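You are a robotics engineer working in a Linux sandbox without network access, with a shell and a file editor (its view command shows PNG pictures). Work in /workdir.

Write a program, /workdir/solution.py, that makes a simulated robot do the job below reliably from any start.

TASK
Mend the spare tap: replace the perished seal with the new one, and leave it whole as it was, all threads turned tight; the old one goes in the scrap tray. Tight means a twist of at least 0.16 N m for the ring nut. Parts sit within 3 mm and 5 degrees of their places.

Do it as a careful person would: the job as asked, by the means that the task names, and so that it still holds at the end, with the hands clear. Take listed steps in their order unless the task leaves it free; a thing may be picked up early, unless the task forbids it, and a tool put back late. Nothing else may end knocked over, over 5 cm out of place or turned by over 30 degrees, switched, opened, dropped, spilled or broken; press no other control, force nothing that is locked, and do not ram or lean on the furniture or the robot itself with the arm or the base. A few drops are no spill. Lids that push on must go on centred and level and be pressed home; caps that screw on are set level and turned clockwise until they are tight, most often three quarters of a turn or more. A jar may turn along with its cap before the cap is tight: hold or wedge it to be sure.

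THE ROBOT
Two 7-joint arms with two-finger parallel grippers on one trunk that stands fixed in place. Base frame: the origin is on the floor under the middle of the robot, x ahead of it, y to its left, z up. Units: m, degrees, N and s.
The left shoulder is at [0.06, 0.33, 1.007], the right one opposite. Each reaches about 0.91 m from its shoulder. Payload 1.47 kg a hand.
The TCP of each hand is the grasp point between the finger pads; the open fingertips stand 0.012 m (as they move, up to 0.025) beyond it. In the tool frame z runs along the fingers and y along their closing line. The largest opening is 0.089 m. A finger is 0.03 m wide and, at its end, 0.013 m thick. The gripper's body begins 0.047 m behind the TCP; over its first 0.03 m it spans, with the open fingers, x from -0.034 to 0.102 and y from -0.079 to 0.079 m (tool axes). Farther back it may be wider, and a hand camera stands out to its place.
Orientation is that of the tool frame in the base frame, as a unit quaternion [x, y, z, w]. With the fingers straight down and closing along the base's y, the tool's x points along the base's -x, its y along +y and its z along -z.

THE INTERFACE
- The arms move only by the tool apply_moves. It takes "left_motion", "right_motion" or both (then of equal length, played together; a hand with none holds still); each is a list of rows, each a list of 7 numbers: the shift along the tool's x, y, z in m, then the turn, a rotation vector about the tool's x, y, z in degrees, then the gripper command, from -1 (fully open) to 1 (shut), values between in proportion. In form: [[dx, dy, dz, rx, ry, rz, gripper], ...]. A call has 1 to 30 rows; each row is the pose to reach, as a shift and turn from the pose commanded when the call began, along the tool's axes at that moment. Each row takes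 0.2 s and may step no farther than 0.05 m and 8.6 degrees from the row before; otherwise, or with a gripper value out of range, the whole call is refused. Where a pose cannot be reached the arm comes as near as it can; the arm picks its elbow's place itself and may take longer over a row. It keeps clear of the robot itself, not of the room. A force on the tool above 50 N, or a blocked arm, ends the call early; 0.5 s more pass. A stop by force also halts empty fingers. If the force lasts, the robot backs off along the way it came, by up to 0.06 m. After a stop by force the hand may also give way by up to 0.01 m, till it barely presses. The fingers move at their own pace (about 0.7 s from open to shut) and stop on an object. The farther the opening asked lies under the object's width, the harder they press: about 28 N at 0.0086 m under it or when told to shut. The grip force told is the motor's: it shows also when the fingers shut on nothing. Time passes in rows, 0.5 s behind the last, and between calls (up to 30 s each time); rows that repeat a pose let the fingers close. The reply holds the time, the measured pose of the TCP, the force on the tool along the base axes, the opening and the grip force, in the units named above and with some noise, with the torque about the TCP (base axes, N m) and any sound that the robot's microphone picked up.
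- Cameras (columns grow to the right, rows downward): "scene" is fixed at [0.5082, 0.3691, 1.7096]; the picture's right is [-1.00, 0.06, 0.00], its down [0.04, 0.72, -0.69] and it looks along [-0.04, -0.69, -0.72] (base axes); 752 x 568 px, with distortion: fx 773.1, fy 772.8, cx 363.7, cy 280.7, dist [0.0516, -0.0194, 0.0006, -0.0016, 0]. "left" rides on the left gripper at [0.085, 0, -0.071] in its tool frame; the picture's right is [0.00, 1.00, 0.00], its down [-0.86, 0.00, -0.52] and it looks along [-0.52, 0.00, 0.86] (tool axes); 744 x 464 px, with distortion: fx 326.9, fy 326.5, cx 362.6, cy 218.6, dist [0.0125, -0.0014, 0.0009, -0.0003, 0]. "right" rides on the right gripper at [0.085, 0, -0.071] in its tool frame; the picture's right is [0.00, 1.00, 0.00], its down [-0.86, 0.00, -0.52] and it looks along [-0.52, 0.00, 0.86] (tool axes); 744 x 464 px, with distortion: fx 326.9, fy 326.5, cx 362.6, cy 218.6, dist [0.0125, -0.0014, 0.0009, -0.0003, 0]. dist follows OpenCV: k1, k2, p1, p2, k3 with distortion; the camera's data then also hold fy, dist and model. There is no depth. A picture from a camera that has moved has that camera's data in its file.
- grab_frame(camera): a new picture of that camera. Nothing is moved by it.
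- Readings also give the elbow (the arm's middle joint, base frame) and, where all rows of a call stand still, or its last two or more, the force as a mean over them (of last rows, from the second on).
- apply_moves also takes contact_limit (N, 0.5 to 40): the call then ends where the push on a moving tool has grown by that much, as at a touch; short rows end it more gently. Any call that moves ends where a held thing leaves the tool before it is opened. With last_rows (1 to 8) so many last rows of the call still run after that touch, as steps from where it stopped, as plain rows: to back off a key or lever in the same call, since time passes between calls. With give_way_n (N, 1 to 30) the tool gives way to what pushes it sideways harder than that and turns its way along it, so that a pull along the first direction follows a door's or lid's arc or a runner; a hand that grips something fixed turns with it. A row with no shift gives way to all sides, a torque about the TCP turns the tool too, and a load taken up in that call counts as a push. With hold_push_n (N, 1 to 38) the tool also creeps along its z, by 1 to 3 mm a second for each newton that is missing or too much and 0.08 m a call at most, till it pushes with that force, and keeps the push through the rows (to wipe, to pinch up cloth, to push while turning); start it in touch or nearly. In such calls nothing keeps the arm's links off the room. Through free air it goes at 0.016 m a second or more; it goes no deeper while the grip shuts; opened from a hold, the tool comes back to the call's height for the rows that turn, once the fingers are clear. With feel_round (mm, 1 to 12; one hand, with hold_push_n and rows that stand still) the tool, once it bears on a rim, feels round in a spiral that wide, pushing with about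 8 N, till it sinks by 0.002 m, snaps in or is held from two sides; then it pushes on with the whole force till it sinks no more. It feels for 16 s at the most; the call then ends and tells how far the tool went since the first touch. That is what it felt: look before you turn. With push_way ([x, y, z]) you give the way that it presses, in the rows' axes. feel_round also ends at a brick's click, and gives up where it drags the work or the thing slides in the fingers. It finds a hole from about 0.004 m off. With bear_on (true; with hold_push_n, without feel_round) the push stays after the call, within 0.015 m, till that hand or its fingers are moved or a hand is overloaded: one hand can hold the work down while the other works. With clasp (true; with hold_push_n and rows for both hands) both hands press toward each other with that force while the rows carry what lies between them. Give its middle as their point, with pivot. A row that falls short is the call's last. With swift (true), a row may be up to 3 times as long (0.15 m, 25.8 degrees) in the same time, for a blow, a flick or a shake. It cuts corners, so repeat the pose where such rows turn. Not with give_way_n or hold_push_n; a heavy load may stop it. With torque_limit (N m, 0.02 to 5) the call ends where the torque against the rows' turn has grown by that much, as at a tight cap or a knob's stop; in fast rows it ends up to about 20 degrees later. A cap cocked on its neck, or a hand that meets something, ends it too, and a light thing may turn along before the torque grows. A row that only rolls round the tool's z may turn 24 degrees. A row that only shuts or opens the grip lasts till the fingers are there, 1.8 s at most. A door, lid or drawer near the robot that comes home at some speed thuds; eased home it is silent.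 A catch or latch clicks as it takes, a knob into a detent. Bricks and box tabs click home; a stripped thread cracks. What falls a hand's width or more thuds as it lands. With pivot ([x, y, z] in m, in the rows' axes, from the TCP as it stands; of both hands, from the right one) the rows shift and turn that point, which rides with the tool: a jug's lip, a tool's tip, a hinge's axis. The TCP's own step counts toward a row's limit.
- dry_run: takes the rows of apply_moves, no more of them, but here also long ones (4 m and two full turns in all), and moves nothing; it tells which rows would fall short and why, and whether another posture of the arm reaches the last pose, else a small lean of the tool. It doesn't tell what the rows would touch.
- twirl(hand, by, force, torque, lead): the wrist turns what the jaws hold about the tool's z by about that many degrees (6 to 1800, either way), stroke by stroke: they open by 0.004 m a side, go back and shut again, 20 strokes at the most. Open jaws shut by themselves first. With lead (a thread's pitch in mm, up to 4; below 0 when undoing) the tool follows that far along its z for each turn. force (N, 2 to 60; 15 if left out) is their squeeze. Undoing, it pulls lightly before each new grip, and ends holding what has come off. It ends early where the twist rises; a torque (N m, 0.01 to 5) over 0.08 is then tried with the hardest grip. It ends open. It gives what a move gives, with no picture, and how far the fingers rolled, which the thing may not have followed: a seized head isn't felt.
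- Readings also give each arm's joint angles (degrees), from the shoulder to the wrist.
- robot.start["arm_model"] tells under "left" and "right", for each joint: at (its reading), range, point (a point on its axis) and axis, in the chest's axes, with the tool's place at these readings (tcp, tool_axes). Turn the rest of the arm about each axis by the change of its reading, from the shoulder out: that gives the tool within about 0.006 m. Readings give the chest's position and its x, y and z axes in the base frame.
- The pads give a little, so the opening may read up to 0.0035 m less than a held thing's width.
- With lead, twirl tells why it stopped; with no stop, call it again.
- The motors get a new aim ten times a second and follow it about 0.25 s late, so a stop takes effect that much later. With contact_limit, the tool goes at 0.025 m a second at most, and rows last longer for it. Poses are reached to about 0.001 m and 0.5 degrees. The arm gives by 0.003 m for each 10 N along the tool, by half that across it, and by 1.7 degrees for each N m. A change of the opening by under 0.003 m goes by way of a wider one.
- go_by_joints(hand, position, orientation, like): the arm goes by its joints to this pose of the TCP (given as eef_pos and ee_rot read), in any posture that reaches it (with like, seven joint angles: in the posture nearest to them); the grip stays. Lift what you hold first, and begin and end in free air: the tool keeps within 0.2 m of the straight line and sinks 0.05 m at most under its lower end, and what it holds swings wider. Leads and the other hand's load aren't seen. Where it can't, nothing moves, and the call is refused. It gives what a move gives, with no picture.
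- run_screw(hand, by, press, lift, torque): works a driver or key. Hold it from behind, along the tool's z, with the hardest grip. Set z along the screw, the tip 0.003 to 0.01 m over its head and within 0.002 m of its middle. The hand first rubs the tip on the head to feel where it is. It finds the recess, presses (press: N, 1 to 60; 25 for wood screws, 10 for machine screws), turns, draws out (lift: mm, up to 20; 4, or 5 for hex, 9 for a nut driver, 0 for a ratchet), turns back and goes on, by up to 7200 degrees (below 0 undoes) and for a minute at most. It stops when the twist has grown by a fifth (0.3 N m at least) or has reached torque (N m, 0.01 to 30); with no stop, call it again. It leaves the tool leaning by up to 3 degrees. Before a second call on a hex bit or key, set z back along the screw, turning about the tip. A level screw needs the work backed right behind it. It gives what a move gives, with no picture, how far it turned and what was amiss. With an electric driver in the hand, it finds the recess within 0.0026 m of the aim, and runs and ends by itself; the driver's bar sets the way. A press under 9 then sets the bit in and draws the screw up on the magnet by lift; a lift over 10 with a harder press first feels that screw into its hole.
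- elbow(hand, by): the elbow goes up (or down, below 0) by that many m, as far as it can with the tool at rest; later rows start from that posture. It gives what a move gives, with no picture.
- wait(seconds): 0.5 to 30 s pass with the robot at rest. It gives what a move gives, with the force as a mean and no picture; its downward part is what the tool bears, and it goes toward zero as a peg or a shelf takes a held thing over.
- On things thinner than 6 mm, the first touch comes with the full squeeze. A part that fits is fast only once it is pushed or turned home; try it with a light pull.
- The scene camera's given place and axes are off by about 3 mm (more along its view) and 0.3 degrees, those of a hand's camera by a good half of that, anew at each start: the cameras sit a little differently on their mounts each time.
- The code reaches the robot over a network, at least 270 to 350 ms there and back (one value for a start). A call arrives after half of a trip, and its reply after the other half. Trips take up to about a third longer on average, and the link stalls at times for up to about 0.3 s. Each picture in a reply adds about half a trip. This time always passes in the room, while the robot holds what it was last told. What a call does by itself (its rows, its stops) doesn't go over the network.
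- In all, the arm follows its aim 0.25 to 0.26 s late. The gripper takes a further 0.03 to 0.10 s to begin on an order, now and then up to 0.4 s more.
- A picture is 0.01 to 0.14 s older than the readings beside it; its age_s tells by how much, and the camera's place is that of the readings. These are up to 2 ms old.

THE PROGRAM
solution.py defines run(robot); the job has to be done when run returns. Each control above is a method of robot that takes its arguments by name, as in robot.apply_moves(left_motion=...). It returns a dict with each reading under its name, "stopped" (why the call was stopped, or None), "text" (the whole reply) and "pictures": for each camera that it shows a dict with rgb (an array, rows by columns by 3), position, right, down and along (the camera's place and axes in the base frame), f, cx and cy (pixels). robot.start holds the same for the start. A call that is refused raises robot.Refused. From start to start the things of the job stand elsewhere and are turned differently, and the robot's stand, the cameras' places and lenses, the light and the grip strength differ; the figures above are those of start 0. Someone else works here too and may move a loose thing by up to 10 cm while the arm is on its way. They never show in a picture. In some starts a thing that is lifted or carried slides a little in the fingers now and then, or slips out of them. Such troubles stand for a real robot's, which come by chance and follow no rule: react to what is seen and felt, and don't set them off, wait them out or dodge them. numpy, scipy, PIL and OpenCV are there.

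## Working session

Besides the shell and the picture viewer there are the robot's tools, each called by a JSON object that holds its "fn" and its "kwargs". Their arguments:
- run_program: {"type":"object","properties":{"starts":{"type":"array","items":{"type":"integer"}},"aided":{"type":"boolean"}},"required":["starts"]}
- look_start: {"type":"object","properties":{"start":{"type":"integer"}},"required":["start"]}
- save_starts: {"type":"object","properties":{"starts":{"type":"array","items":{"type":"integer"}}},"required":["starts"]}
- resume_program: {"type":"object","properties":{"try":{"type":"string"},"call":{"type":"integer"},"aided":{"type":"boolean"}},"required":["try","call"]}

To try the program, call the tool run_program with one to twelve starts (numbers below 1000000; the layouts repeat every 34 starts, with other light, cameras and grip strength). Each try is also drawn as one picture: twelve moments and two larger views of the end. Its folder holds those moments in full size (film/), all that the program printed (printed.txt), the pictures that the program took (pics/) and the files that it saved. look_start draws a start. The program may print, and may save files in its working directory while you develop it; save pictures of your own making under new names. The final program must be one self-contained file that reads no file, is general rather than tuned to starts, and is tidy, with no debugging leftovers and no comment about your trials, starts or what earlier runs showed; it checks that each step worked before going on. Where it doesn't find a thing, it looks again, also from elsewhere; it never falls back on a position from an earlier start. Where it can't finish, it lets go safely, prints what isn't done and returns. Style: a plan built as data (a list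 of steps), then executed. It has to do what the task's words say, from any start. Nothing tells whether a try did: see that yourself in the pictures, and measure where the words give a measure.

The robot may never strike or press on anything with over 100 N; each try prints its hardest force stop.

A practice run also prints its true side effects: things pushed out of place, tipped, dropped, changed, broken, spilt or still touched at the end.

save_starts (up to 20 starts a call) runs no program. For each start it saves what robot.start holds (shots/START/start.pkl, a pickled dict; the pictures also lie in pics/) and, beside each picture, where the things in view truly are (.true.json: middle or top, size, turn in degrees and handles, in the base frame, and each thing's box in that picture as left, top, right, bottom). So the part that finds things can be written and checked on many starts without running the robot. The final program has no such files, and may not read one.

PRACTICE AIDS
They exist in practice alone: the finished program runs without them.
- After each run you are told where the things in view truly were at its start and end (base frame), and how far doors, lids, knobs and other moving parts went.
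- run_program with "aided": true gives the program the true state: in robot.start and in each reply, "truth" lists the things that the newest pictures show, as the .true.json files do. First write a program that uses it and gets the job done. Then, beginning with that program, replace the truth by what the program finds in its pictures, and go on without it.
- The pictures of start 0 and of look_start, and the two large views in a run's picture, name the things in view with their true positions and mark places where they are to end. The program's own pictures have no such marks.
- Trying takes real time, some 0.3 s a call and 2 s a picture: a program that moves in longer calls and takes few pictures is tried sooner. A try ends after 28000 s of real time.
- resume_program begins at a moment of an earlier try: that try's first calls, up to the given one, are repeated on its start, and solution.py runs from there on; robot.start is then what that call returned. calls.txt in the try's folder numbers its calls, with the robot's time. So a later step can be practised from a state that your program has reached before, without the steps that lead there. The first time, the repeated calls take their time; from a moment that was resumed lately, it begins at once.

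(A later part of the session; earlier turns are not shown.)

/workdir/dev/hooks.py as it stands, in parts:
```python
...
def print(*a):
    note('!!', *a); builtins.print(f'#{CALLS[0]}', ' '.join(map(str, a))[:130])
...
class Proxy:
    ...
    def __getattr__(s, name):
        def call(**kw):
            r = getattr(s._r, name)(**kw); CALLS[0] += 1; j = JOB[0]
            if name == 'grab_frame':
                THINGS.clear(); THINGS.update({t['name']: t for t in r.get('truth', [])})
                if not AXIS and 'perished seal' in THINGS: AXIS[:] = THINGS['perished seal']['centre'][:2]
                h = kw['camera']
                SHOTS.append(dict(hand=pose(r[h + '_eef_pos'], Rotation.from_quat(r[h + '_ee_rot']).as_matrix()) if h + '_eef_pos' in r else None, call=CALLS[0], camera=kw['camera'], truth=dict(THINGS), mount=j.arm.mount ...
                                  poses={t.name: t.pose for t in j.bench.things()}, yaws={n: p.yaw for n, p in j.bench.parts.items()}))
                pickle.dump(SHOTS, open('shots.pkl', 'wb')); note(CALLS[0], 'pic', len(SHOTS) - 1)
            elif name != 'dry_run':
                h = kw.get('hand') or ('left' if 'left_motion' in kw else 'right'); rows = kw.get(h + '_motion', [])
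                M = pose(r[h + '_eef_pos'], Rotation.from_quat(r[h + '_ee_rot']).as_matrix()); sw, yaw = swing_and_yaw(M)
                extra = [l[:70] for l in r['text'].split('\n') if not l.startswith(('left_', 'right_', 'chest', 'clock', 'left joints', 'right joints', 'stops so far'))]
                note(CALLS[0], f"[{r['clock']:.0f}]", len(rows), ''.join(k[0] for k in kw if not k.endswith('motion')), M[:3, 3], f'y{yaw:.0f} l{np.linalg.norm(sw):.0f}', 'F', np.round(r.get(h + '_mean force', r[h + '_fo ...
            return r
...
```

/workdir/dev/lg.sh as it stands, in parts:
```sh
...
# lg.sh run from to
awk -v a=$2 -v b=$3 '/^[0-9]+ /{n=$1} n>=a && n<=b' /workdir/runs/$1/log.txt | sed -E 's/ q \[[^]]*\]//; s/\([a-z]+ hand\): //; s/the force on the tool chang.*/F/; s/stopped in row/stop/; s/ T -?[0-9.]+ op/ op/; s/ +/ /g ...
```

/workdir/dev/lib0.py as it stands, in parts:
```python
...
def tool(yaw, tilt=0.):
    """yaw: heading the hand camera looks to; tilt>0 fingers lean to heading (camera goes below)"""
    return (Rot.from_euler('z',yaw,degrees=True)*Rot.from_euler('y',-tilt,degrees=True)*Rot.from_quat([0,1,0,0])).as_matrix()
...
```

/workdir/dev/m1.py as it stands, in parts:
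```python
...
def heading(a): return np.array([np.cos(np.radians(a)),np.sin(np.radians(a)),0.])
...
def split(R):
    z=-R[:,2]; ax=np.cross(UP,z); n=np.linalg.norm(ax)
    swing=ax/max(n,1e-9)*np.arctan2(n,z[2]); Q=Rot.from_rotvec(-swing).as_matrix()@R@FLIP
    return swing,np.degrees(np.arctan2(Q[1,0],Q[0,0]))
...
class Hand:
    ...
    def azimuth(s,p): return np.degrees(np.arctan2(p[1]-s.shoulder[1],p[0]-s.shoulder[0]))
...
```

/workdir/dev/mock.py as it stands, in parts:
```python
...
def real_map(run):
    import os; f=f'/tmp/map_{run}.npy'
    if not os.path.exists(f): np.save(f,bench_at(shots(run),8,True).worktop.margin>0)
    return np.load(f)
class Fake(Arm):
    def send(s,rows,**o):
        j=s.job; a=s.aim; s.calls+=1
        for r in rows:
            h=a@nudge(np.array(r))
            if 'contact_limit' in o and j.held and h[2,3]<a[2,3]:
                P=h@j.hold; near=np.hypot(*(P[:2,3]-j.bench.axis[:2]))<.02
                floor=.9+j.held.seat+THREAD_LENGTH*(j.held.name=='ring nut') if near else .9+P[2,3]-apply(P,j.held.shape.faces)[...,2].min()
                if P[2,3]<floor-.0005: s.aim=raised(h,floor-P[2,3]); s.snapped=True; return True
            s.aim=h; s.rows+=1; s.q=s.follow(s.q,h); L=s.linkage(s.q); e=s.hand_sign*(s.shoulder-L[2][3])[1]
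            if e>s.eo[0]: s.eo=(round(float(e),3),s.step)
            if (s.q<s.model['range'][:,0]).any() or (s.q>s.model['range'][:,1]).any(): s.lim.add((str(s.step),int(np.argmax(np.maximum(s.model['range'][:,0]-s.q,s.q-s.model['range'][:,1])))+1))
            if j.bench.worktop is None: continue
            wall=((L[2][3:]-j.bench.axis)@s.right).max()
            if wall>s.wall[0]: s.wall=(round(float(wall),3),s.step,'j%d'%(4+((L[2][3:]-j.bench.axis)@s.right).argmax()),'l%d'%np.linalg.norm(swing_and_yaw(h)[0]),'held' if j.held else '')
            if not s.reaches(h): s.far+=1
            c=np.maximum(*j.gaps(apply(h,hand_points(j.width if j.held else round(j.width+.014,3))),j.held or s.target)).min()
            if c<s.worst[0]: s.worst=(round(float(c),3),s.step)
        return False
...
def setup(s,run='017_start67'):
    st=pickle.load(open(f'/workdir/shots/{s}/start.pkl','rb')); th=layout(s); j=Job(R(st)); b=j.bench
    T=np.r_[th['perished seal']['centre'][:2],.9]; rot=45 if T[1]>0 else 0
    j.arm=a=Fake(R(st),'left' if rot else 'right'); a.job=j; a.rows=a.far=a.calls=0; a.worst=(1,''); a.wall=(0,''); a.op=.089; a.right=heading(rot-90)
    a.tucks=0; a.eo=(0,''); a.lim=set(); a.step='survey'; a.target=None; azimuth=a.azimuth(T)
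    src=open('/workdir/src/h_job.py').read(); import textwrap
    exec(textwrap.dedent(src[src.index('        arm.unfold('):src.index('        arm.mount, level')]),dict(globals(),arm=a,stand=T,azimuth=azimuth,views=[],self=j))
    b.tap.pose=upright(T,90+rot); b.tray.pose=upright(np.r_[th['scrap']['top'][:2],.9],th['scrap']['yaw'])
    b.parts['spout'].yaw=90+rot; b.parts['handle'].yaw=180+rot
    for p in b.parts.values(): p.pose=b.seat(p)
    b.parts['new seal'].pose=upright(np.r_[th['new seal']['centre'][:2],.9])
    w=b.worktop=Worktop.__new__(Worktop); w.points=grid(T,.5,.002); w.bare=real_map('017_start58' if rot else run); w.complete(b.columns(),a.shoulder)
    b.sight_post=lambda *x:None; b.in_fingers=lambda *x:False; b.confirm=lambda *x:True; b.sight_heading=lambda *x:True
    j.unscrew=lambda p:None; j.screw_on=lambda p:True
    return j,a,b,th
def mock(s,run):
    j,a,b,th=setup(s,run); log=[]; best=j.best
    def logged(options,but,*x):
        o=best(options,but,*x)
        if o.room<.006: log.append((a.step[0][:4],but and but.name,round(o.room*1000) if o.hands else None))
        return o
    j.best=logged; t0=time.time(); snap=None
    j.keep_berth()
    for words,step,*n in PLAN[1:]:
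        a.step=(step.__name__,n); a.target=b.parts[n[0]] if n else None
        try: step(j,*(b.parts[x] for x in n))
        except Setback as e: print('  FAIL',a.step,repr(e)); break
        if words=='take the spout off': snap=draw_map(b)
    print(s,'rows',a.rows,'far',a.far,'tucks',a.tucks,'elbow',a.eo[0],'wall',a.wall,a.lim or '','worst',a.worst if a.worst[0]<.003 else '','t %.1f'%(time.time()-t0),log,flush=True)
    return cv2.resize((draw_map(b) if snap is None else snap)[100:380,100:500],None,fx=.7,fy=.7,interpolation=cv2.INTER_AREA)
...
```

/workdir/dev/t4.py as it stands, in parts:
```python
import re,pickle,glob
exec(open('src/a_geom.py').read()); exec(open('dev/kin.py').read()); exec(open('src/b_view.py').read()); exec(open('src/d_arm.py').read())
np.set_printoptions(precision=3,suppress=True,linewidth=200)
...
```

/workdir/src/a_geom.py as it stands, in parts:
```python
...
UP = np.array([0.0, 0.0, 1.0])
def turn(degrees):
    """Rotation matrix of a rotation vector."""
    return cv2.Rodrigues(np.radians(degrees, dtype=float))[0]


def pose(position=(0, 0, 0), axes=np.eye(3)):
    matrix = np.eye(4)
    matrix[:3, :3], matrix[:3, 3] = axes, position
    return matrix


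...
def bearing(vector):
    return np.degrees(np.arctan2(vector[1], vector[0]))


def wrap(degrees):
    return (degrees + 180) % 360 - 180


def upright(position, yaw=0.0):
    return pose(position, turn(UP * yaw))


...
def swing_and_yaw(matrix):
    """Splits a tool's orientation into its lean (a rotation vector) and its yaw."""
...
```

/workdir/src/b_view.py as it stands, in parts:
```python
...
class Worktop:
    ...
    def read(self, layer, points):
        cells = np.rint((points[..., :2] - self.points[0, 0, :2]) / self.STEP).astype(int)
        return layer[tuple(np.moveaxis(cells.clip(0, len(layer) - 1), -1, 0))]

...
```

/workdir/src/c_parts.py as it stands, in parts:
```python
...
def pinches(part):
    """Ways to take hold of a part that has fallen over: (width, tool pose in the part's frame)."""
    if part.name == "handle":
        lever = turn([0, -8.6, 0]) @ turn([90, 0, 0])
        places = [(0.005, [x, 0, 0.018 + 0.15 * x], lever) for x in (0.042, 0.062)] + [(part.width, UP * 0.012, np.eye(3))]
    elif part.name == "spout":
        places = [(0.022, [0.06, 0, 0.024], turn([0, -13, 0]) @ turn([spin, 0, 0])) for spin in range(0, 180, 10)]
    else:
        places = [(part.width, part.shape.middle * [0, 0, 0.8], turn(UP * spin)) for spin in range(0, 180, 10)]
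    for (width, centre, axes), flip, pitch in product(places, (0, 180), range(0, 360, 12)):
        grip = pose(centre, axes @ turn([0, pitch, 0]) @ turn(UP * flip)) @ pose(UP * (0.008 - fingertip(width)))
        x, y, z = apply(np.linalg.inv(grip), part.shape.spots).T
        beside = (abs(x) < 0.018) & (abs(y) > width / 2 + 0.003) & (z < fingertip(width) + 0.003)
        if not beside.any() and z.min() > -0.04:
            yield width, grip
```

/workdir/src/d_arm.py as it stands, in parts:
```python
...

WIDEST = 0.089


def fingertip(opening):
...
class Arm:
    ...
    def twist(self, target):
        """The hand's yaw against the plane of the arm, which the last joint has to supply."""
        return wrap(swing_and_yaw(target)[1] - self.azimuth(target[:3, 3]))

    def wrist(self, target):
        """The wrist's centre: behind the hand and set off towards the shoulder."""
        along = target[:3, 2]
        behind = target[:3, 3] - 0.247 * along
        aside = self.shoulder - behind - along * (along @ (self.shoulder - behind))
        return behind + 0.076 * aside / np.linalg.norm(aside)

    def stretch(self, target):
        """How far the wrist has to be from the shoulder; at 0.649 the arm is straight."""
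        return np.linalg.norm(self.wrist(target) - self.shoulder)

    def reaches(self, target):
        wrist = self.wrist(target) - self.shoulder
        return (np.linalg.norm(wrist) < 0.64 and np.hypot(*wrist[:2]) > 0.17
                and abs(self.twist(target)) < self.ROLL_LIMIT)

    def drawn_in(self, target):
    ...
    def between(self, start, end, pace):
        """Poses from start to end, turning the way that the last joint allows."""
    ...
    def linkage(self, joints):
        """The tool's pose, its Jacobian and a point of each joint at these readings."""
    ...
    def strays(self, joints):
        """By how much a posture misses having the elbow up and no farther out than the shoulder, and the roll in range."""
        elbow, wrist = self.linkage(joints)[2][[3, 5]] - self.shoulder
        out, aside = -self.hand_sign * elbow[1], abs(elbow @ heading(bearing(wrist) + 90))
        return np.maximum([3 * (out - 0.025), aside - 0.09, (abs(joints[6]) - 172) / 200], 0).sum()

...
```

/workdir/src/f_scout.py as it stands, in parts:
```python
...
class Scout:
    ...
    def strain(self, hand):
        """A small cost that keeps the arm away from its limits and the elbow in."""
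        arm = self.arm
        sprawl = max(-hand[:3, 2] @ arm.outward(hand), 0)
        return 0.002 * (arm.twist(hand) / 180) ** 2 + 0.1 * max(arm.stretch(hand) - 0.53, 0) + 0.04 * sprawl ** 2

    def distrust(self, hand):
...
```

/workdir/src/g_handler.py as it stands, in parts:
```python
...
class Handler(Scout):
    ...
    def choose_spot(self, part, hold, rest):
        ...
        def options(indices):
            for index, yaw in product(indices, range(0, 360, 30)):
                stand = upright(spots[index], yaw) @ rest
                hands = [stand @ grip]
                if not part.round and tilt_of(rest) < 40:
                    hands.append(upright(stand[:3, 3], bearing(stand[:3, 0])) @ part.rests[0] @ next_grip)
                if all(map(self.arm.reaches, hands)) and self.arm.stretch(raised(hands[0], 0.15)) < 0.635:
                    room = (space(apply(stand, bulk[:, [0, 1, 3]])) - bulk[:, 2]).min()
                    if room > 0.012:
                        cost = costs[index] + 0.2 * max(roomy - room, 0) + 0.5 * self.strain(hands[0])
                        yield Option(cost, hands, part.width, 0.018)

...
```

```bash
cd /workdir; mkdir -p dev/maps; cp /tmp/map_017_*.npy dev/maps/; sed -i "s#f'/tmp/map_{run}.npy'#f'/workdir/dev/maps/map_{run}.npy'#" dev/mock.py; awk -v a=137 -v b=262 '/^[0-9]+ /{n=$1} n>=a && n<=b' runs/021_start147/log.txt | grep -vE "^[0-9]+ pic" | sed -E 's/\([a-z]+ hand\): //; s/the force on the tool chang.*/F/; s/stopped in row/stop/; s/ F \[[^]]*\]//; s/ T -?[0-9.]+ op/ op/; s/ +/ /g; s/\[ /[/g; s/ \]/]/g; s/([0-9]\.[0-9]{3})[0-9]/\1/g' | awk '/sight|hold|!!|STEP|leant|INDUCED|hpol| c \[/' | cut -c1-140
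```

```text
INDUCED drop
!! Setback (drill spout): induced drop
STEP drill spout 1
 sight spout None
143 [360] 0 hpol [0.540 0.046 1.155] y-3 l46 op 0.034 q [3 35 14]
146 [367] 0 hpol [0.445 0.001 1.135] y30 l40 op 0.034 q [-24 27 7]
 sight spout [0.588 0.128 0.902] t7 y-159.5 [0.59 0.9 1. 0.95] err [-0.8 0.9 -0.2] T7
 sight spout [0.588 0.128 0.902] t7 y-157.6 [0.58 0.83 1. 0.92] err [-0.5 -1.4 -0.8] T7
153 [409] 14 c [0.532 0.106 0.939] y23 l7 op 0.038 q [31 16 28]
 sight spout [0.588 0.128 0.979] t7 y-157.4 [0.5 0.92 0.91 0.87] err [0.1 -0.4 -0.7] T7
 hold spout [0.2 0.6 -0.2] [-0. 0. -0.2] False
159 [427] 9 c [0.512 0.044 0.939] y180 l7 op 0.020 q [35 41 -130] stop 7 F
 sight spout [0.451 0.046 0.902] t7 y-2.0 [0.56 0.78 1. 0.87] err [0.6 -1.3 -0.5] T7
STEP drill spout 0
 sight spout [0.451 0.046 0.902] t7 y-2.1 [0.57 0.75 1. 0.86] err [0.6 -1. -0.3] T7
167 [440] 14 c [0.511 0.044 0.939] y178 l6 op 0.038 q [34 41 -128]
 sight spout [0.451 0.047 0.998] t7 y-2.6 [0.49 0.93 0.92 0.86] err [-0. 0.4 -0.4] T7
 hold spout [-0.3 0.9 0.3] [0. 0. 0.5] False
INDUCED drop
!! Setback (drill spout): induced drop
STEP drill spout 1
 sight spout None
 sight spout [0.625 0.117 0.943] t172 y-163.1 [0.49 0.92 1. 0.86] err [-0.8 0.3 -0.8] T172
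 sight spout [0.627 0.117 0.943] t172 y-162.7 [0.4 0.75 0.72 0.7] err [0.7 0.8 -1.2] T172
187 [510] 14 c [0.556 0.106 0.940] y-156 l48 op 0.039 q [40 15 -126]
 sight spout [0.627 0.119 1.023] t171 y-162.1 [0.29 0.83 0.9 0.62] err [0.7 1.1 0.8] T172
 hold spout [-1.1 0.1 -0.9] [0. -0. -0.9] True
191 [519] 0 hpol [0.556 0.106 1.018] y-156 l49 op 0.022 q [39 26 -132]
192 [520] 0 hpol [0.556 0.106 1.018] y-155 l48 op 0.022 q [43 42 -130]
195 [530] 9 c [0.509 0.063 0.965] y114 l63 op 0.022 q [19 50 -82] stop 7 F
199 [539] 16 [0.485 0.056 1.050] y122 l52 op 0.035 q [-22 -80 -31] the right forearm leant on something, up to 68 N hardest press of base, t
!! Setback (drill spout): stop 4 the arm was blocked (forearm on something outside); the commanded pose is now the measured one
STEP drill spout 2
200 [540] 1 [0.486 0.056 1.050] y123 l52 op 0.035 q [-22 -80 -32] the right forearm leant on something, up to 12 N hardest press of base, tr
201 [542] 3 [0.483 0.059 1.054] y123 l52 op 0.035 q [-22 -78 -33] the right forearm leant on something, up to 31 N hardest press of base, tr
 sight spout [0.564 0.046 0.921] t65 y164.3 [0.09 0.11 0.87 0.08] err [26.8 -5.1 43.1] T90
203 [545] 0 hpol [0.484 0.058 1.054] y123 l52 op 0.035 q [-16 -73 -45] the right forearm leant on something, up to 43 N hardest press of bas
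204 [547] 0 hpol [0.485 0.057 1.054] y122 l52 op 0.035 q [-13 -67 -58] hardest press of base, trunk or arm so far: 46 N
205 [548] 0 hpol [0.485 0.057 1.055] y123 l52 op 0.035 q [-11 -59 -68] hardest press of base, trunk or arm so far: 46 N
208 [555] 0 hpol [0.479 0.050 1.077] y30 l20 op 0.035 q [2 -40 15] hardest press of base, trunk or arm so far: 46 N
209 [557] 0 hpol [0.479 0.050 1.077] y30 l20 op 0.035 q [2 -16 16] hardest press of base, trunk or arm so far: 46 N
210 [558] 0 hpol [0.479 0.050 1.077] y30 l20 op 0.035 q [2 -16 16] hardest press of base, trunk or arm so far: 46 N
 sight spout [0.548 0.047 0.924] t90 y165.9 [0.34 0.95 1. 0.72] err [-0.8 0.8 -0.9] T90
213 [590] 0 hpol [0.429 0.021 1.050] y30 l40 op 0.035 q [-17 3 33] hardest press of base, trunk or arm so far: 46 N
 sight spout [0.550 0.046 0.924] t90 y166.2 [0.4 0.9 0.81 0.76] err [1.1 -0.6 -1.3] T90
218 [603] 14 c [0.498 0.087 0.934] y153 l11 op 0.039 q [35 8 -102] hardest press of base, trunk or arm so far: 46 N
 sight spout [0.552 0.047 1.000] t90 y167.2 [0.27 0.89 0.81 0.62] err [1.1 0.3 -1.4] T90
 hold spout [0. 0. 0.] [-0. -0. -0.] True
222 [611] 0 hpol [0.498 0.086 1.012] y153 l11 op 0.022 q [36 21 -100] hardest press of base, trunk or arm so far: 46 N
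223 [613] 0 hpol [0.497 0.086 1.012] y153 l10 op 0.022 q [39 36 -96] hardest press of base, trunk or arm so far: 46 N
224 [614] 0 hpol [0.498 0.086 1.012] y153 l10 op 0.022 q [43 50 -92] hardest press of base, trunk or arm so far: 46 N
226 [619] 0 hpol [0.499 0.092 1.047] y148 l54 op 0.022 q [18 86 -96] hardest press of base, trunk or arm so far: 46 N
229 [625] 9 c [0.499 0.092 0.936] y148 l61 op 0.022 q [29 53 -111] hardest press of base, trunk or arm so far: 46 N stop 7 F
233 [633] 0 hpol [0.481 0.067 1.059] y148 l61 op 0.035 q [21 97 -88] hardest press of base, trunk or arm so far: 46 N
234 [634] 0 hpol [0.482 0.067 1.060] y148 l61 op 0.035 q [21 97 -88] hardest press of base, trunk or arm so far: 46 N
235 [636] 0 hpol [0.481 0.067 1.060] y148 l61 op 0.035 q [21 97 -88] hardest press of base, trunk or arm so far: 46 N
236 [638] 0 hpol [0.482 0.067 1.06] y148 l61 op 0.035 q [20 97 -87] hardest press of base, trunk or arm so far: 46 N
237 [640] 0 hpol [0.482 0.067 1.060] y148 l61 op 0.035 q [20 96 -87] hardest press of base, trunk or arm so far: 46 N
238 [643] 0 hpol [0.482 0.066 1.059] y148 l61 op 0.035 q [19 91 -66] hardest press of base, trunk or arm so far: 46 N
239 [645] 6 [0.476 0.074 1.060] y136 l56 op 0.035 q [23 98 -60] the right forearm leant on something, up to 50 N hardest press of base, trun
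!! Setback (drill spout): stop 4 the arm was blocked (forearm on something outside); the commanded pose is now the measured one
STEP drill spout 3
240 [646] 1 [0.476 0.074 1.060] y136 l56 op 0.035 q [23 98 -60] the right forearm leant on something, up to 15 N hardest press of base, trun
241 [647] 3 [0.476 0.074 1.060] y136 l56 op 0.035 q [23 98 -60] the right forearm leant on something, up to 15 N hardest press of base, trun
 sight spout [0.558 0.055 0.918] t23 y144.1 [0.32 0.94 0.64 0.7] err [4. -7.7 7.3] T7
243 [651] 0 hpol [0.476 0.074 1.060] y136 l56 op 0.035 q [21 100 -67] the right forearm leant on something, up to 27 N hardest press of base
244 [652] 0 hpol [0.476 0.074 1.060] y136 l56 op 0.035 q [20 103 -78] hardest press of base, trunk or arm so far: 48 N
245 [653] 0 hpol [0.476 0.074 1.060] y136 l56 op 0.035 q [18 106 -90] hardest press of base, trunk or arm so far: 48 N
246 [655] 0 hpol [0.476 0.074 1.060] y136 l56 op 0.035 q [17 110 -104] hardest press of base, trunk or arm so far: 48 N
247 [656] 0 hpol [0.476 0.074 1.060] y136 l56 op 0.035 q [16 112 -112] hardest press of base, trunk or arm so far: 48 N
248 [657] 0 hpol [0.476 0.074 1.060] y136 l56 op 0.035 q [14 117 -128] hardest press of base, trunk or arm so far: 48 N
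 sight spout [0.556 0.069 0.903] t7 y140.7 [0.6 0.83 1. 0.93] err [-0.6 -0.6 0.7] T7
253 [691] 0 hpol [0.509 0.052 1.078] y90 l20 op 0.035 q [-20 124 -71] hardest press of base, trunk or arm so far: 48 N
 sight spout [0.556 0.068 0.902] t7 y141.3 [0.5 0.83 1. 0.83] err [-1. -1.4 -0.1] T7
256 [699] 0 hpol [0.510 0.106 1.004] y-39 l7 op 0.039 q [-45 119 68] hardest press of base, trunk or arm so far: 48 N
259 [706] 14 c [0.509 0.106 0.940] y-39 l7 op 0.039 q [-46 120 66] hardest press of base, trunk or arm so far: 48 N
 sight spout [0.555 0.069 0.978] t7 y139.6 [0.51 0.89 0.91 0.87] err [0.1 1.4 -0.9] T7
 hold spout [-0.3 1.2 0.6] [-0. 0. 1.7] False
```

```bash
cd /workdir; grep -E "^(18[7-9]|19[0-9]|22[2-9]|23[0-3]|23[89]) " runs/021_start147/log.txt | grep -v pic | sed -E 's/\([a-z]+ hand\): //; s/the force on the tool chang.*/F/; s/hardest press.*//; s/ F \[[^]]*\]//; s/ T -?[0-9.]+ op/ op/; s/ +/ /g; s/\[ /[/g; s/ \]/]/g; s/([0-9]\.[0-9]{3})[0-9]/\1/g' | cut -c1-140; sed -i "s/np.round(r\[h + '_joint angles'\]).astype(int)\[\[1, 2, 6\]\]/np.round(r[h + '_joint angles']).astype(int)/" dev/hooks.py; grep -c "1, 2, 6" dev/hooks.py
```

```text
187 [510] 14 c [0.556 0.106 0.940] y-156 l48 op 0.039 q [40 15 -126]
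188 [512] 1 [0.556 0.106 0.939] y-156 l48 op 0.022 q [40 15 -126]
189 [514] 8 [0.556 0.106 1.018] y-155 l48 op 0.022 q [37 16 -134]
191 [519] 0 hpol [0.556 0.106 1.018] y-156 l49 op 0.022 q [39 26 -132]
192 [520] 0 hpol [0.556 0.106 1.018] y-155 l48 op 0.022 q [43 42 -130]
193 [526] 24 [0.510 0.061 1.060] y114 l63 op 0.022 q [7 83 -52]
194 [528] 4 [0.508 0.062 0.982] y114 l63 op 0.022 q [16 53 -79]
195 [530] 9 c [0.509 0.063 0.965] y114 l63 op 0.022 q [19 50 -82] stopped in row 7 F
196 [531] 1 [0.509 0.062 0.965] y114 l63 op 0.035 q [19 50 -82]
197 [533] 5 [0.489 0.039 0.981] y114 l63 op 0.035 q [11 57 -71]
198 [535] 6 [0.488 0.039 1.045] y114 l63 op 0.035 q [-3 62 -28]
199 [539] 16 [0.485 0.056 1.050] y122 l52 op 0.035 q [-22 -80 -31] the right forearm leant on something, up to 68 N 
222 [611] 0 hpol [0.498 0.086 1.012] y153 l11 op 0.022 q [36 21 -100] 
223 [613] 0 hpol [0.497 0.086 1.012] y153 l10 op 0.022 q [39 36 -96] 
224 [614] 0 hpol [0.498 0.086 1.012] y153 l10 op 0.022 q [43 50 -92] 
225 [617] 11 [0.500 0.092 1.048] y148 l54 op 0.022 q [20 85 -89] 
226 [619] 0 hpol [0.499 0.092 1.047] y148 l54 op 0.022 q [18 86 -96] 
227 [620] 4 [0.498 0.092 1.060] y148 l61 op 0.022 q [20 85 -96] 
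228 [622] 6 [0.499 0.092 0.955] y148 l61 op 0.022 q [27 57 -109] 
229 [625] 9 c [0.499 0.092 0.936] y148 l61 op 0.022 q [29 53 -111] 
230 [626] 1 [0.499 0.094 0.939] y148 l61 op 0.035 q [29 54 -111] 
231 [628] 5 [0.482 0.066 0.954] y148 l61 op 0.035 q [24 61 -105] 
232 [630] 8 [0.481 0.067 1.061] y148 l61 op 0.035 q [21 97 -88] 
233 [633] 0 hpol [0.481 0.067 1.059] y148 l61 op 0.035 q [21 97 -88] 
238 [643] 0 hpol [0.482 0.066 1.059] y148 l61 op 0.035 q [19 91 -66] 
239 [645] 6 [0.476 0.074 1.060] y136 l56 op 0.035 q [23 98 -60] the right forearm leant on something, up to 50 N 
0
```

View /workdir/runs/021_start147/film.png

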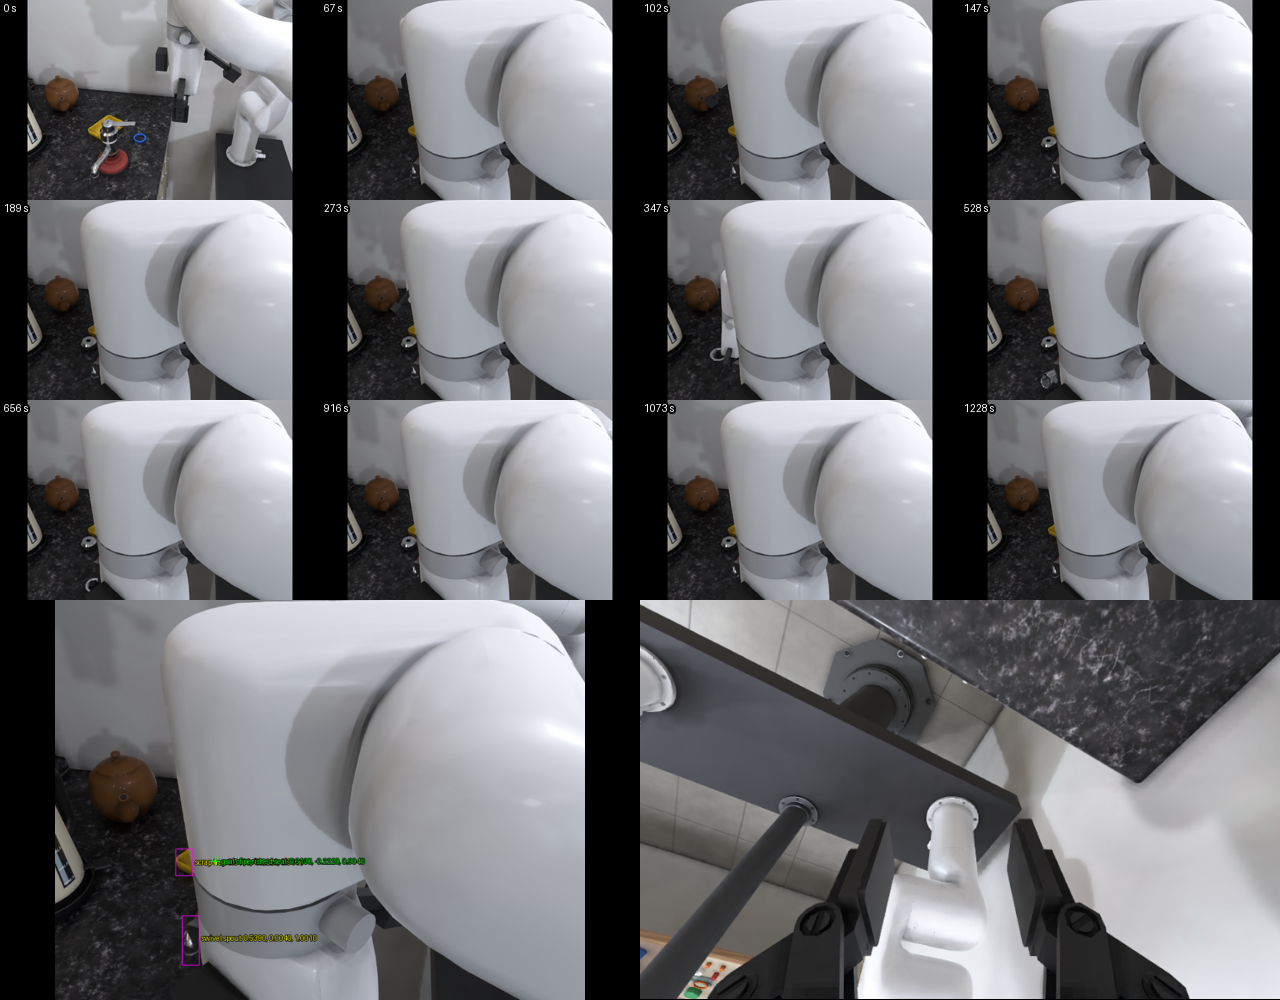

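```bash
cd /workdir; export OMP_NUM_THREADS=1 OPENBLAS_NUM_THREADS=1; cat > /tmp/tf.py <<'E'
import sys
exec(open('/workdir/dev/mock.py').read().split("if __name__")[0])
j,a,b,th=setup(11)
def solve(T,q2,q3,q7):
    best=None
    for q5,q6 in product((-120,-45,45,120),(70,10,-30)):
        def f(x):
            q=np.array([x[0],q2,q3,x[1],x[2],x[3],q7]); H=a.linkage(q)[0]
            return np.r_[(H-T)[:3,3]*10,(H-T)[:3,:3].ravel()]
        r=least_squares(f,[0,90,q5,q6])
        if best is None or r.cost<best.cost: best=r
    x=best.x; return np.array([x[0],q2,q3,x[1],x[2],x[3],q7]),best.cost
print(a.shoulder)
# lean direction is not logged: search it
for n,p,y,l,qq in [(192,[.556,.106,1.018],-155,48,(43,42,-130)),(193,[.510,.061,1.060],114,63,(7,83,-52)),(195,[.509,.063,.965],114,63,(19,50,-82)),(198,[.488,.039,1.045],114,63,(-3,62,-28)),(199,[.485,.056,1.05],122,52,(-22,-80,-31)),(229,[.499,.092,.936],148,61,(29,53,-111)),(232,[.481,.067,1.061],148,61,(21,97,-88)),(239,[.476,.074,1.06],136,56,(23,98,-60))]:
    best=None
    for q5,q6,ph in product((-100,0,100),(50,-20),(0,120,240)):
        def f(x):
            q=np.array([x[0],qq[0],qq[1],x[1],x[2],x[3],qq[2]]); H=a.linkage(q)[0]; T=pose(p,turn(heading(x[4]-90)*l))@tool(0,y)
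            return np.r_[(H-T)[:3,3]*10,(H-T)[:3,:3].ravel()]
        r=least_squares(f,[0,90,q5,q6,ph],max_nfev=40)
        if best is None or r.cost<best.cost: best=r
    x=best.x; q=np.array([x[0],qq[0],qq[1],x[1],x[2],x[3],qq[2]]); P=a.linkage(q)[2]
    print(n,wrap(q).round(),'lean dir',round(wrap(x[4]-a.azimuth(np.array(p)))),'%.0e'%best.cost,'elbow',P[3].round(2),'wrist',P[5].round(2),'strays %.2f'%a.strays(q))
E
python3 /tmp/tf.py
```

```text
[ 0.06   -0.3301  1.007 ]
192 [  33.   43.   42.   67.  -74.   95. -130.] lean dir -76 3e-04 elbow [ 0.23 -0.18  1.19] wrist [0.38 0.14 1.2 ] strays 0.00
193 [-48.   7.  83. 135. -27. -19. -52.] lean dir 7 2e-06 elbow [ 0.13 -0.33  1.3 ] wrist [ 0.35 -0.14  1.11] strays 0.00
195 [ -8.  19.  50. 140.  -0. -34. -82.] lean dir 7 1e-04 elbow [ 0.19 -0.31  1.27] wrist [ 0.32 -0.11  1.01] strays 0.00
198 [-35.  -3.  62. 138. -49. -28. -28.] lean dir 8 3e-11 elbow [ 0.09 -0.3   1.3 ] wrist [ 0.36 -0.18  1.1 ] strays 0.00
199 [119. -22. -80. 129. -65.   7. -31.] lean dir 7 5e-05 elbow [ 0.15 -0.39  1.28] wrist [ 0.37 -0.15  1.16] strays 0.13
229 [ -12.   29.   53.  136.  -10.  -30. -111.] lean dir 14 1e-05 elbow [ 0.23 -0.32  1.25] wrist [ 0.34 -0.11  0.99] strays 0.01
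232 [-59.  21.  97. 136. -30. -11. -88.] lean dir 15 1e-05 elbow [ 0.16 -0.39  1.28] wrist [ 0.35 -0.15  1.11] strays 0.11
239 [-58.  23.  98. 132. -47.  -1. -60.] lean dir 13 3e-05 elbow [ 0.16 -0.39  1.28] wrist [ 0.36 -0.15  1.14] strays 0.14
```

```bash
cd /workdir; export OMP_NUM_THREADS=1 OPENBLAS_NUM_THREADS=1; cat > /tmp/tg.py <<'E'
exec(open('/workdir/dev/mock.py').read().split("if __name__")[0])
j,a,b,th=setup(11)
def post(T):
    az=a.azimuth(T[:3,3]); q=np.array([az,10,0,80,0,80,0.])
    start=tool(T[:3,3],az)
    for H in [start]*6+a.between(start,T,1)+[T]*3:
        for _ in range(3):
            h,J,_=a.linkage(q); e=np.r_[(H-h)[:3,3],cv2.Rodrigues(H[:3,:3]@h[:3,:3].T)[0].ravel()]; J[:,2]=0
            c=np.degrees(J.T@np.linalg.solve(J@J.T+1e-5*np.eye(6),e)); q=q+c/max(1,abs(c).max()/15)
    return q,np.linalg.norm(e)
def bend(T):
    w=a.wrist(T)-a.shoulder; d=np.linalg.norm(w)
    s=np.arcsin(w[2]/d)-np.arccos(min(1,(d*d+.351**2-.298**2)/(2*d*.351)))-np.radians(12.7)
    f=heading(bearing(w)); side=T[:3,2]@heading(bearing(w)+90); down=T[:3,2]@(f*np.sin(s)-UP*np.cos(s))
    return np.degrees(np.arcsin(down)),np.degrees(np.arcsin(side))
for r,z in (.45,.94),(.45,1.1),(.55,.94),(.55,1.1),(.68,.94):
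    for lean in 30,45,60:
        row=[]
        for ph in 0,25,50,90:
            p=a.shoulder*[1,1,0]+heading(20)*r+UP*z; T=pose(p,turn(heading(20+ph-90)*lean))@tool(0,20); q,e=post(T)
            row.append('%4d %4d %4d%s(%3d %3d)'%(q[4],q[5],q[6],'!' if e>.01 else ' ',*bend(T)))
        print(r,z,lean,' | '.join(row))
E
python3 /tmp/tg.py; python3 - <<'E'
p='/workdir/dev/mock.py'; s=open(p).read()
s=s.replace("            if e>s.eo[0]:","            if s.q[5]<s.q6[0]: s.q6=(round(s.q[5]),s.step,round(np.linalg.norm(swing_and_yaw(h)[0])))\n            if e>s.eo[0]:").replace("a.tucks=0;","a.tucks=0; a.q6=(180,);").replace("'elbow',a.eo[0],","'elbow',a.eo[0],'q6',a.q6,")
open(p,'w').write(s)
E
(python3 dev/mock.py 0 3 6 > /tmp/o1.txt & python3 dev/mock.py 7 14 24 > /tmp/o2.txt; wait); cat /tmp/o1.txt /tmp/o2.txt | sed -E "s/wall.*//"
```

```text
0.45 0.94 30    0   15    0 ( 15   0) |   33   24  -30 ( 19  16) |   39   42  -36 ( 30  26) |   31   67  -28 ( 52  28)
0.45 0.94 45    1  -11   -1 (-11   0) |   77   18  -71 ( -2  25) |   63   45  -60 ( 16  42) |   43   76  -38 ( 46  40)
0.45 0.94 60    0  -43    0 (-43   0) |  112   29 -107 (-25  31) |   81   55  -79 (  4  57) |   51   87  -46 ( 40  49)
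0.45 1.1 30    0   44    0 ( 44   0) |   19   51  -15 ( 46  16) |   29   65  -21 ( 51  27) |   28   89  -17 ( 61  28)
0.45 1.1 45    0   22    0 ( 23   0) |   38   36  -31 ( 26  26) |   47   62  -36 ( 35  42) |   41   95  -24 ( 50  39)
0.45 1.1 60    0   -1    0 ( -1   0) |   69   28  -58 (  5  35) |   66   64  -52 ( 19  58) |   52  102  -30 ( 39  48)
0.55 0.94 30    0   15    0 ( 15   0) |   32   25  -28 ( 20  15) |   38   42  -33 ( 31  26) |   31   71  -24 ( 54  29)
0.55 0.94 45    0  -10    0 (-10   0) |   76   18  -69 ( -2  23) |   62   43  -56 ( 15  40) |   43   79  -32 ( 46  41)
0.55 0.94 60    0  -38    0 (-38   0) |  113   27 -107 (-24  28) |   82   52  -75 (  2  54) |   53   89  -38 ( 37  52)
0.55 1.1 30    0   42    0 ( 42   0) |   19   49  -14 ( 45  15) |   28   64  -19 ( 51  26) |   29   92  -13 ( 61  28)
0.55 1.1 45    0   18    0 ( 18   0) |   39   33  -32 ( 22  24) |   47   58  -34 ( 33  40) |   42   96  -18 ( 47  41)
0.55 1.1 60    0   -7    0 ( -7   0) |   74   25  -63 (  0  31) |   68   59  -51 ( 16  55) |   54  101  -23 ( 36  51)
0.68 0.94 30    0   24    0 ( 24   0) |   25   32  -21 ( 28  14) |   32   50  -24 ( 39  25) |   29   86  -13 ( 60  29)
0.68 0.94 45    0   -1    0 ( -1   0) |   62   20  -54 (  5  21) |   56   46  -45 ( 21  38) |   43   92  -17 ( 47  42)
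0.68 0.94 60    0  -27    0 (-27   0) |  104   24  -95 (-17  26) |   78   51  -65 (  5  51) |   56   99  -19 ( 33  54)
0 rows 1307 far 0 tucks 5 elbow 0.024 q6 (-18, ('scrap', ['old seal']), 55) 
3 rows 1397 far 0 tucks 5 elbow 0.029 q6 (-16, ('scrap', ['old seal']), 55) 
6 rows 1294 far 0 tucks 1 elbow 0.016 q6 (-20, ('scrap', ['old seal']), 55) 
7 rows 1309 far 0 tucks 4 elbow 0.024 q6 (-4, ('scrap', ['old seal']), 55) 
14 rows 1374 far 5 tucks 8 elbow 0.046 q6 (-21, ('scrap', ['old seal']), 55) 
24 rows 1336 far 0 tucks 7 elbow 0.024 q6 (-20, ('scrap', ['old seal']), 55) 
```

```bash
cd /workdir; export OMP_NUM_THREADS=1 OPENBLAS_NUM_THREADS=1; cat > dev/ed.py <<'E'
def sub(p,*pairs):
    p='/workdir/src/'+p; s=open(p).read()
    for a,b in pairs:
        assert s.count(a)==1,(p,a,s.count(a)); s=s.replace(a,b)
    open(p,'w').write(s)
E
python3 - <<'E'
exec(open('dev/ed.py').read())
sub('d_arm.py',('''    def reaches(self, target):
        wrist = self.wrist(target) - self.shoulder
        return (np.linalg.norm(wrist) < 0.64 and np.hypot(*wrist[:2]) > 0.17
                and abs(self.twist(target)) < self.ROLL_LIMIT)
''','''    def bend(self, target):
        """How far the wrist is from straight, where the elbow would swing about, and the roll that this takes up."""
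        wrist = self.wrist(target) - self.shoulder
        span, ahead = np.linalg.norm(wrist), heading(bearing(wrist))
        at_wrist = np.arccos(min(1, (span ** 2 + FOREARM ** 2 - UPPER_ARM ** 2) / (2 * span * FOREARM)))
        slope = np.arcsin(wrist[2] / span) - at_wrist - np.radians(FOREARM_CRANK)
        down, left = np.array([ahead * np.sin(slope) - UP * np.cos(slope), [-ahead[1], ahead[0], 0]]) @ target[:3, 2]
        return np.degrees([down + 0.5 * abs(left), 0.85 * np.arctan2(left, down)])

    def reaches(self, target):
        wrist = self.wrist(target) - self.shoulder
        if np.linalg.norm(wrist) > 0.64 or np.hypot(*wrist[:2]) < 0.17:
            return False
        twist, (bend, roll) = self.twist(target), self.bend(target)
        return bend > 0 and max(abs(twist), abs(twist + roll)) < self.ROLL_LIMIT
'''),
('''WIDEST = 0.089
''','''WIDEST = 0.089
UPPER_ARM, FOREARM, FOREARM_CRANK = 0.298, 0.351, 12.7
'''),
("""be from the shoulder; at 0.649 the arm is straight.""","""be from the shoulder."""))
sub('f_scout.py',('''        return 0.002 * (arm.twist(hand) / 180) ** 2 + 0.1 * max(arm.stretch(hand) - 0.53, 0) + 0.04 * sprawl ** 2
''','''        return (0.002 * (arm.twist(hand) / 180) ** 2 + 0.1 * max(arm.stretch(hand) - 0.53, 0)
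                + 0.04 * sprawl ** 2 + 0.001 * max(25 - arm.bend(hand)[0], 0))
'''))
sub('c_parts.py',('''        places = [(0.005, [x, 0, 0.018 + 0.15 * x], lever) for x in (0.042, 0.062)] + [(part.width, UP * 0.012, np.eye(3))]
''','''        places = [(0.005, [x, 0, 0.018 + 0.15 * x], lever) for x in (0.042, 0.062)]
        places += [(part.width, UP * z, turn(UP * spin)) for z in (0.006, 0.012) for spin in range(0, 180, 20)]
'''))
p='/workdir/dev/mock.py'; s=open(p).read()
s=s.replace("        if o.room<.006:","        if o.hands and but and but.name=='old seal' and not a.calls==j.__dict__.get('lc'): j.lc=a.calls; sw=swing_and_yaw(o.hands[0])[0]; np.linalg.norm(sw)>1 and log.append('l%d@%d'%(np.linalg.norm(sw),wrap(bearing(o.hands[0][:3,2])-a.azimuth(o.hands[0][:3,3]))))\n        if o.room<.006:")
s=s.replace("round(float(wall),3),s.step,","round(float(wall),3),s.step[1],").replace("round(s.q[5]),s.step,","round(s.q[5]),s.step[1],")
open(p,'w').write(s)
E
(python3 dev/mock.py 0 1 2 3 4 5 6 7 8 9 10 11 12 > /tmp/o1.txt & python3 dev/mock.py 13 14 15 16 17 18 19 20 21 22 23 24 > /tmp/o2.txt; wait); cat /tmp/o1.txt /tmp/o2.txt | sed -E "s/rows [0-9]+ //; s/[][',]//g; s/worst \(0.00[012] \(put_on handle\)\)//; s/ +/ /g"
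```

```text
0 far 0 tucks 3 elbow 0.026 q6 (26 old seal 35) wall (0.27 slip ring j7 l0 held) t 38.8 l54@-52 l35@-30
1 far 0 tucks 2 elbow 0.013 q6 (32 spout 40) wall (0.283 new seal j4 l0 ) t 36.6 l55@-47 l35@-134
2 far 0 tucks 7 elbow 0.027 q6 (23 old seal 55) wall (0.315 ring nut j7 l0 held) t 40.7 l55@-39 l45@-63
3 far 0 tucks 4 elbow 0.027 q6 (24 old seal 25) wall (0.271 shroud j7 l0 held) t 37.8 l55@-42 l25@-10
4 far 0 tucks 5 elbow 0.028 q6 (34 old seal 45) wall (0.298 new seal j4 l16 ) t 35.2 l55@-51 l44@-46
5 far 0 tucks 4 elbow 0.022 q6 (28 spout 40) wall (0.33 slip ring j7 l0 held) t 33.7 l55@-44 l35@-84
6 far 0 tucks 1 elbow 0.013 q6 (39 spout 40) wall (0.235 old seal j7 l10 ) t 27.3 l54@-50 l25@-139
7 far 0 tucks 4 elbow 0.024 q6 (31 old seal 29) wall (0.3 slip ring j7 l0 held) worst (0.001 (put_on slip ring)) t 26.5 l54@-53 l24@26
8 far 0 tucks 2 elbow 0.016 q6 (46 spout 40) wall (0.299 handle j7 l0 held) t 24.8 l55@-44 l25@-100
9 far 0 tucks 3 elbow 0.023 q6 (26 old seal 25) wall (0.3 slip ring j7 l0 held) t 26.2 l54@-50 l25@16
 FAIL (take_off spout) Setback(there is no room for the spout)
10 far 0 tucks 2 elbow 0.033 q6 (57 shroud 0) wall (0.33 ring nut j7 l0 ) worst t 13.0 (take spout None) (take spout None) (take spout None)
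11 far 0 tucks 2 elbow 0.026 q6 (28 spout 40) wall (0.314 handle j7 l0 held) t 32.9 l55@-45 l45@-41
12 far 0 tucks 1 elbow 0.025 q6 (30 old seal 25) wall (0.3 handle j5 l0 ) t 22.2 l54@-57 l24@18
13 far 0 tucks 4 elbow 0.026 q6 (23 old seal 25) wall (0.3 slip ring j7 l0 held) t 38.2 l55@-42 l24@8
14 far 5 tucks 6 elbow 0.022 q6 (39 old seal 55) wall (0.208 old seal j7 l10 ) t 39.7 l54@-46 l34@-107
15 far 0 tucks 4 elbow 0.029 q6 (34 spout 40) wall (0.251 handle j7 l0 held) t 39.2 l55@-42 l25@-68
16 far 0 tucks 1 elbow 0.021 q6 (39 spout 40) wall (0.271 shroud j7 l0 held) t 26.9 l54@-50 l24@-77
17 far 0 tucks 2 elbow 0.025 q6 (24 old seal 35) wall (0.296 handle j6 l0 ) t 28.4 l55@-44 l35@-27
18 far 0 tucks 3 elbow 0.026 q6 (24 old seal 25) wall (0.316 shroud j7 l0 held) t 32.0 l55@-44 l25@5
19 far 0 tucks 3 elbow 0.023 q6 (31 spout 40) wall (0.3 ring nut j7 l0 held) t 30.6 l55@-47 l44@-54
20 far 0 tucks 3 elbow 0.023 q6 (25 old seal 25) wall (0.316 shroud j7 l0 held) t 27.4 l55@-45 l24@-10 (put_ new seal 5)
21 far 0 tucks 5 elbow 0.019 q6 (29 spout 40) wall (0.296 handle j7 l0 held) t 24.2 l55@-44 l35@-43
22 far 0 tucks 3 elbow 0.025 q6 (20 old seal 35) wall (0.326 handle j7 l0 held) t 25.3 l55@-44 l35@-27
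23 far 0 tucks 4 elbow 0.027 q6 (32 old seal 55) wall (0.319 handle j7 l0 held) t 25.8 l55@-42 l35@-92
24 far 0 tucks 2 elbow 0.022 q6 (49 old seal 25) wall (0.196 old seal j7 l45 held) t 28.9 l54@48 l45@56
```

```bash
cd /workdir; export OMP_NUM_THREADS=1 OPENBLAS_NUM_THREADS=1; python3 - <<'E'
exec(open('dev/ed.py').read())
sub('g_handler.py',("hands.append(upright(stand[:3, 3], bearing","hands.append(upright(spots[index], bearing"))
E
(python3 dev/mock.py 10 25 26 27 28 29 30 31 32 33 > /tmp/o1.txt & (python3 dev/fall.py handle 0 16; python3 dev/fall.py spout 3 14;  python3 dev/fall.py shroud 0 8) > /tmp/o2.txt; wait); cat /tmp/o1.txt | sed -E "s/rows [0-9]+ //; s/[][',]//g; s/worst \(0.00[012] \(put_on handle\)\)//; s/ +/ /g"; cat /tmp/o2.txt | sed -E 's/ +/ /g'
```

```text
10 far 0 tucks 5 elbow 0.029 q6 (25 old seal 33) wall (0.33 ring nut j7 l0 held) worst (0.001 (put_on slip ring)) t 23.5 l55@-42 l24@23
25 far 0 tucks 5 elbow 0.028 q6 (29 old seal 55) wall (0.27 slip ring j7 l0 held) t 30.8 l55@-39 l35@-58
26 far 0 tucks 5 elbow 0.028 q6 (31 old seal 45) wall (0.315 slip ring j7 l0 held) t 33.2 l55@-51 l45@-41
27 far 0 tucks 3 elbow 0.02 q6 (29 spout 40) wall (0.29 j4 l1 ) worst (0.0 (scrap old seal)) t 27.4 l55@-44 l45@-43
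28 far 0 tucks 2 elbow 0.033 q6 (34 spout 40) wall (0.33 slip ring j7 l0 held) t 32.1 l55@-42 l35@-157
29 far 0 tucks 6 elbow 0.033 q6 (24 old seal 25) wall (0.316 shroud j7 l0 held) t 28.1 l54@-53 l25@-4
30 far 0 tucks 2 elbow 0.027 q6 (27 old seal 25) wall (0.3 slip ring j7 l0 held) t 32.5 l54@-50 l24@-16
31 far 0 tucks 8 elbow 0.044 q6 (24 old seal 25) wall (0.284 ring nut j7 l0 held) t 43.4 l55@-39 l25@12
32 far 0 tucks 1 elbow 0.017 q6 (40 spout 40) wall (0.27 slip ring j7 l0 held) t 29.7 l54@-53 l45@-114
33 far 0 tucks 4 elbow 0.028 q6 (24 old seal 25) wall (0.301 ring nut j5 l0 held) t 30.9 l55@-44 l24@4
 handle 0 L 28 rest 2 at [-9. 9.] gap 16 g24m t37>0 g38 ok worst 0.009 
 handle 1 L 16 rest 3 at [-7. 35.] gap 164 g21m t71>1 g40m t30>0 g6 ok worst 0.003 
 handle 2 L 28 rest 0 at [-8. 13.] gap 3 g-2 ok worst 0.003 
 handle 3 L 27 rest 3 at [-6. 18.] gap 31 g13m t83>2 g22m t28>0 g23 ok worst 0.009 
 handle 4 L 24 rest 4 at [13. 14.] gap 113 g7 ok worst 0.013 
 handle 5 L 22 rest 4 at [ 4. -24.] gap 10 g28 ok worst 0.021 
 handle 6 L 15 rest 3 at [ 9. -24.] gap 6 g17m t83>2 g39m t26>0 g30 ok worst -0.001 
BAD handle 7 L 32 rest 3 at [ 2. -22.] gap 19 g27m t105>1 g17m t28>0 g17 ok worst 0.017 wall 0.342 j7 l7 held 
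 handle 8 L 24 rest 1 at [-3. 17.] gap 79 g23m t28>0 g30 ok worst -0.003 
 handle 9 L 14 rest 4 at [-11. -0.] gap 9 g20 ok worst 0.02 
BAD handle 10 L 26 rest 2 at [13. -7.] gap 30 g18m t28>0 g23 ok worst 0.015 wall 0.318 j7 l0 
 handle 11 L 4 rest 0 at [13. -6.] gap 47 g23 ok worst 0.023 
 handle 12 L 20 rest 4 at [-12. -17.] gap 51 g28 ok worst 0.025 
 handle 13 L 30 rest 4 at [-0. 20.] gap 35 g7 ok worst 0.006 
 handle 14 L 5 rest 0 at [ 11. -23.] gap 114 g61 ok worst 0.025 
 handle 15 L 31 rest 2 at [15. 6.] gap 50 g36m t28>0 g19 ok worst 0.008 
bad 2
BAD spout 3 L 27 rest 2 at [-4. 22.] gap 113 g18m t32>0 g22 ok worst 0.014 wall 0.325 j7 l6 held 
BAD spout 4 L 24 rest 3 at [17. 6.] gap 15 g19m t79>2 g19m there is no room for the spout worst 0.01 
BAD spout 5 L 22 rest 3 at [ 4. 12.] gap 54 g23m t82>2 g17m t23>0 g17 ok worst 0.009 wall 0.313 j7 l13 
 spout 6 L 15 rest 2 at [-9. 10.] gap 2 g40m t15>0 g-1 ok worst 0.017 
BAD spout 7 L 32 rest 2 at [5. 5.] gap 10 g-12m there is no room for the spout worst -0.014 
 spout 8 L 24 rest 1 at [7. 5.] gap 12 g2m t26>0 g21 ok worst -0.001 
 spout 9 L 14 rest 3 at [ 2. 11.] gap 10 g17m t69>2 g14m t26>0 g25 ok worst 0.007 
 spout 10 L 26 rest 0 at [-2. 9.] gap 20 g3 ok worst 0.001 
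 spout 11 L 4 rest 0 at [-5. 9.] gap 23 g8 ok worst 0.007 
 spout 12 L 20 rest 1 at [11. 16.] gap 63 g-2m t16>0 g10 ok worst 0.008 
BAD spout 13 L 30 rest 3 at [12. 12.] gap 40 g22m t85>1 g38m t23>0 g13 ok worst 0.01 wall 0.36 j7 l6 
bad 5
 shroud 0 L 28 rest 1 at [ 5. -25.] gap 12 g17m t94>2 g41m t23>0 g26 ok worst 0.017 
BAD shroud 1 L 16 rest 1 at [ 11. -34.] gap 124 g20m t83>2 g18m t11>0 g22 ok worst 0.004 wall 0.312 j5 l17 held 
 shroud 2 L 28 rest 0 at [ 9. -17.] gap 24 g32 ok worst 0.029 
BAD shroud 3 L 27 rest 1 at [-4. 19.] gap 21 g6m t105>2 g24m t47>0 g15 ok worst 0.006 wall 0.314 j7 l0 held 
 shroud 4 L 24 rest 2 at [ 6. -11.] gap 0 g5m t23>0 g15 ok worst 0.005 
BAD shroud 5 L 22 rest 1 at [ 5. 10.] gap 10 g-9m t94>2 g17m t23>0 g25 ok worst -0.01 
 shroud 6 L 15 rest 2 at [5. 9.] gap 11 g0m t23>0 g22 ok worst 0.0 
 shroud 7 L 32 rest 1 at [-10. -12.] gap 5 g13m t83>2 g6m t11>0 g24 ok worst 0.006 
bad 3
```

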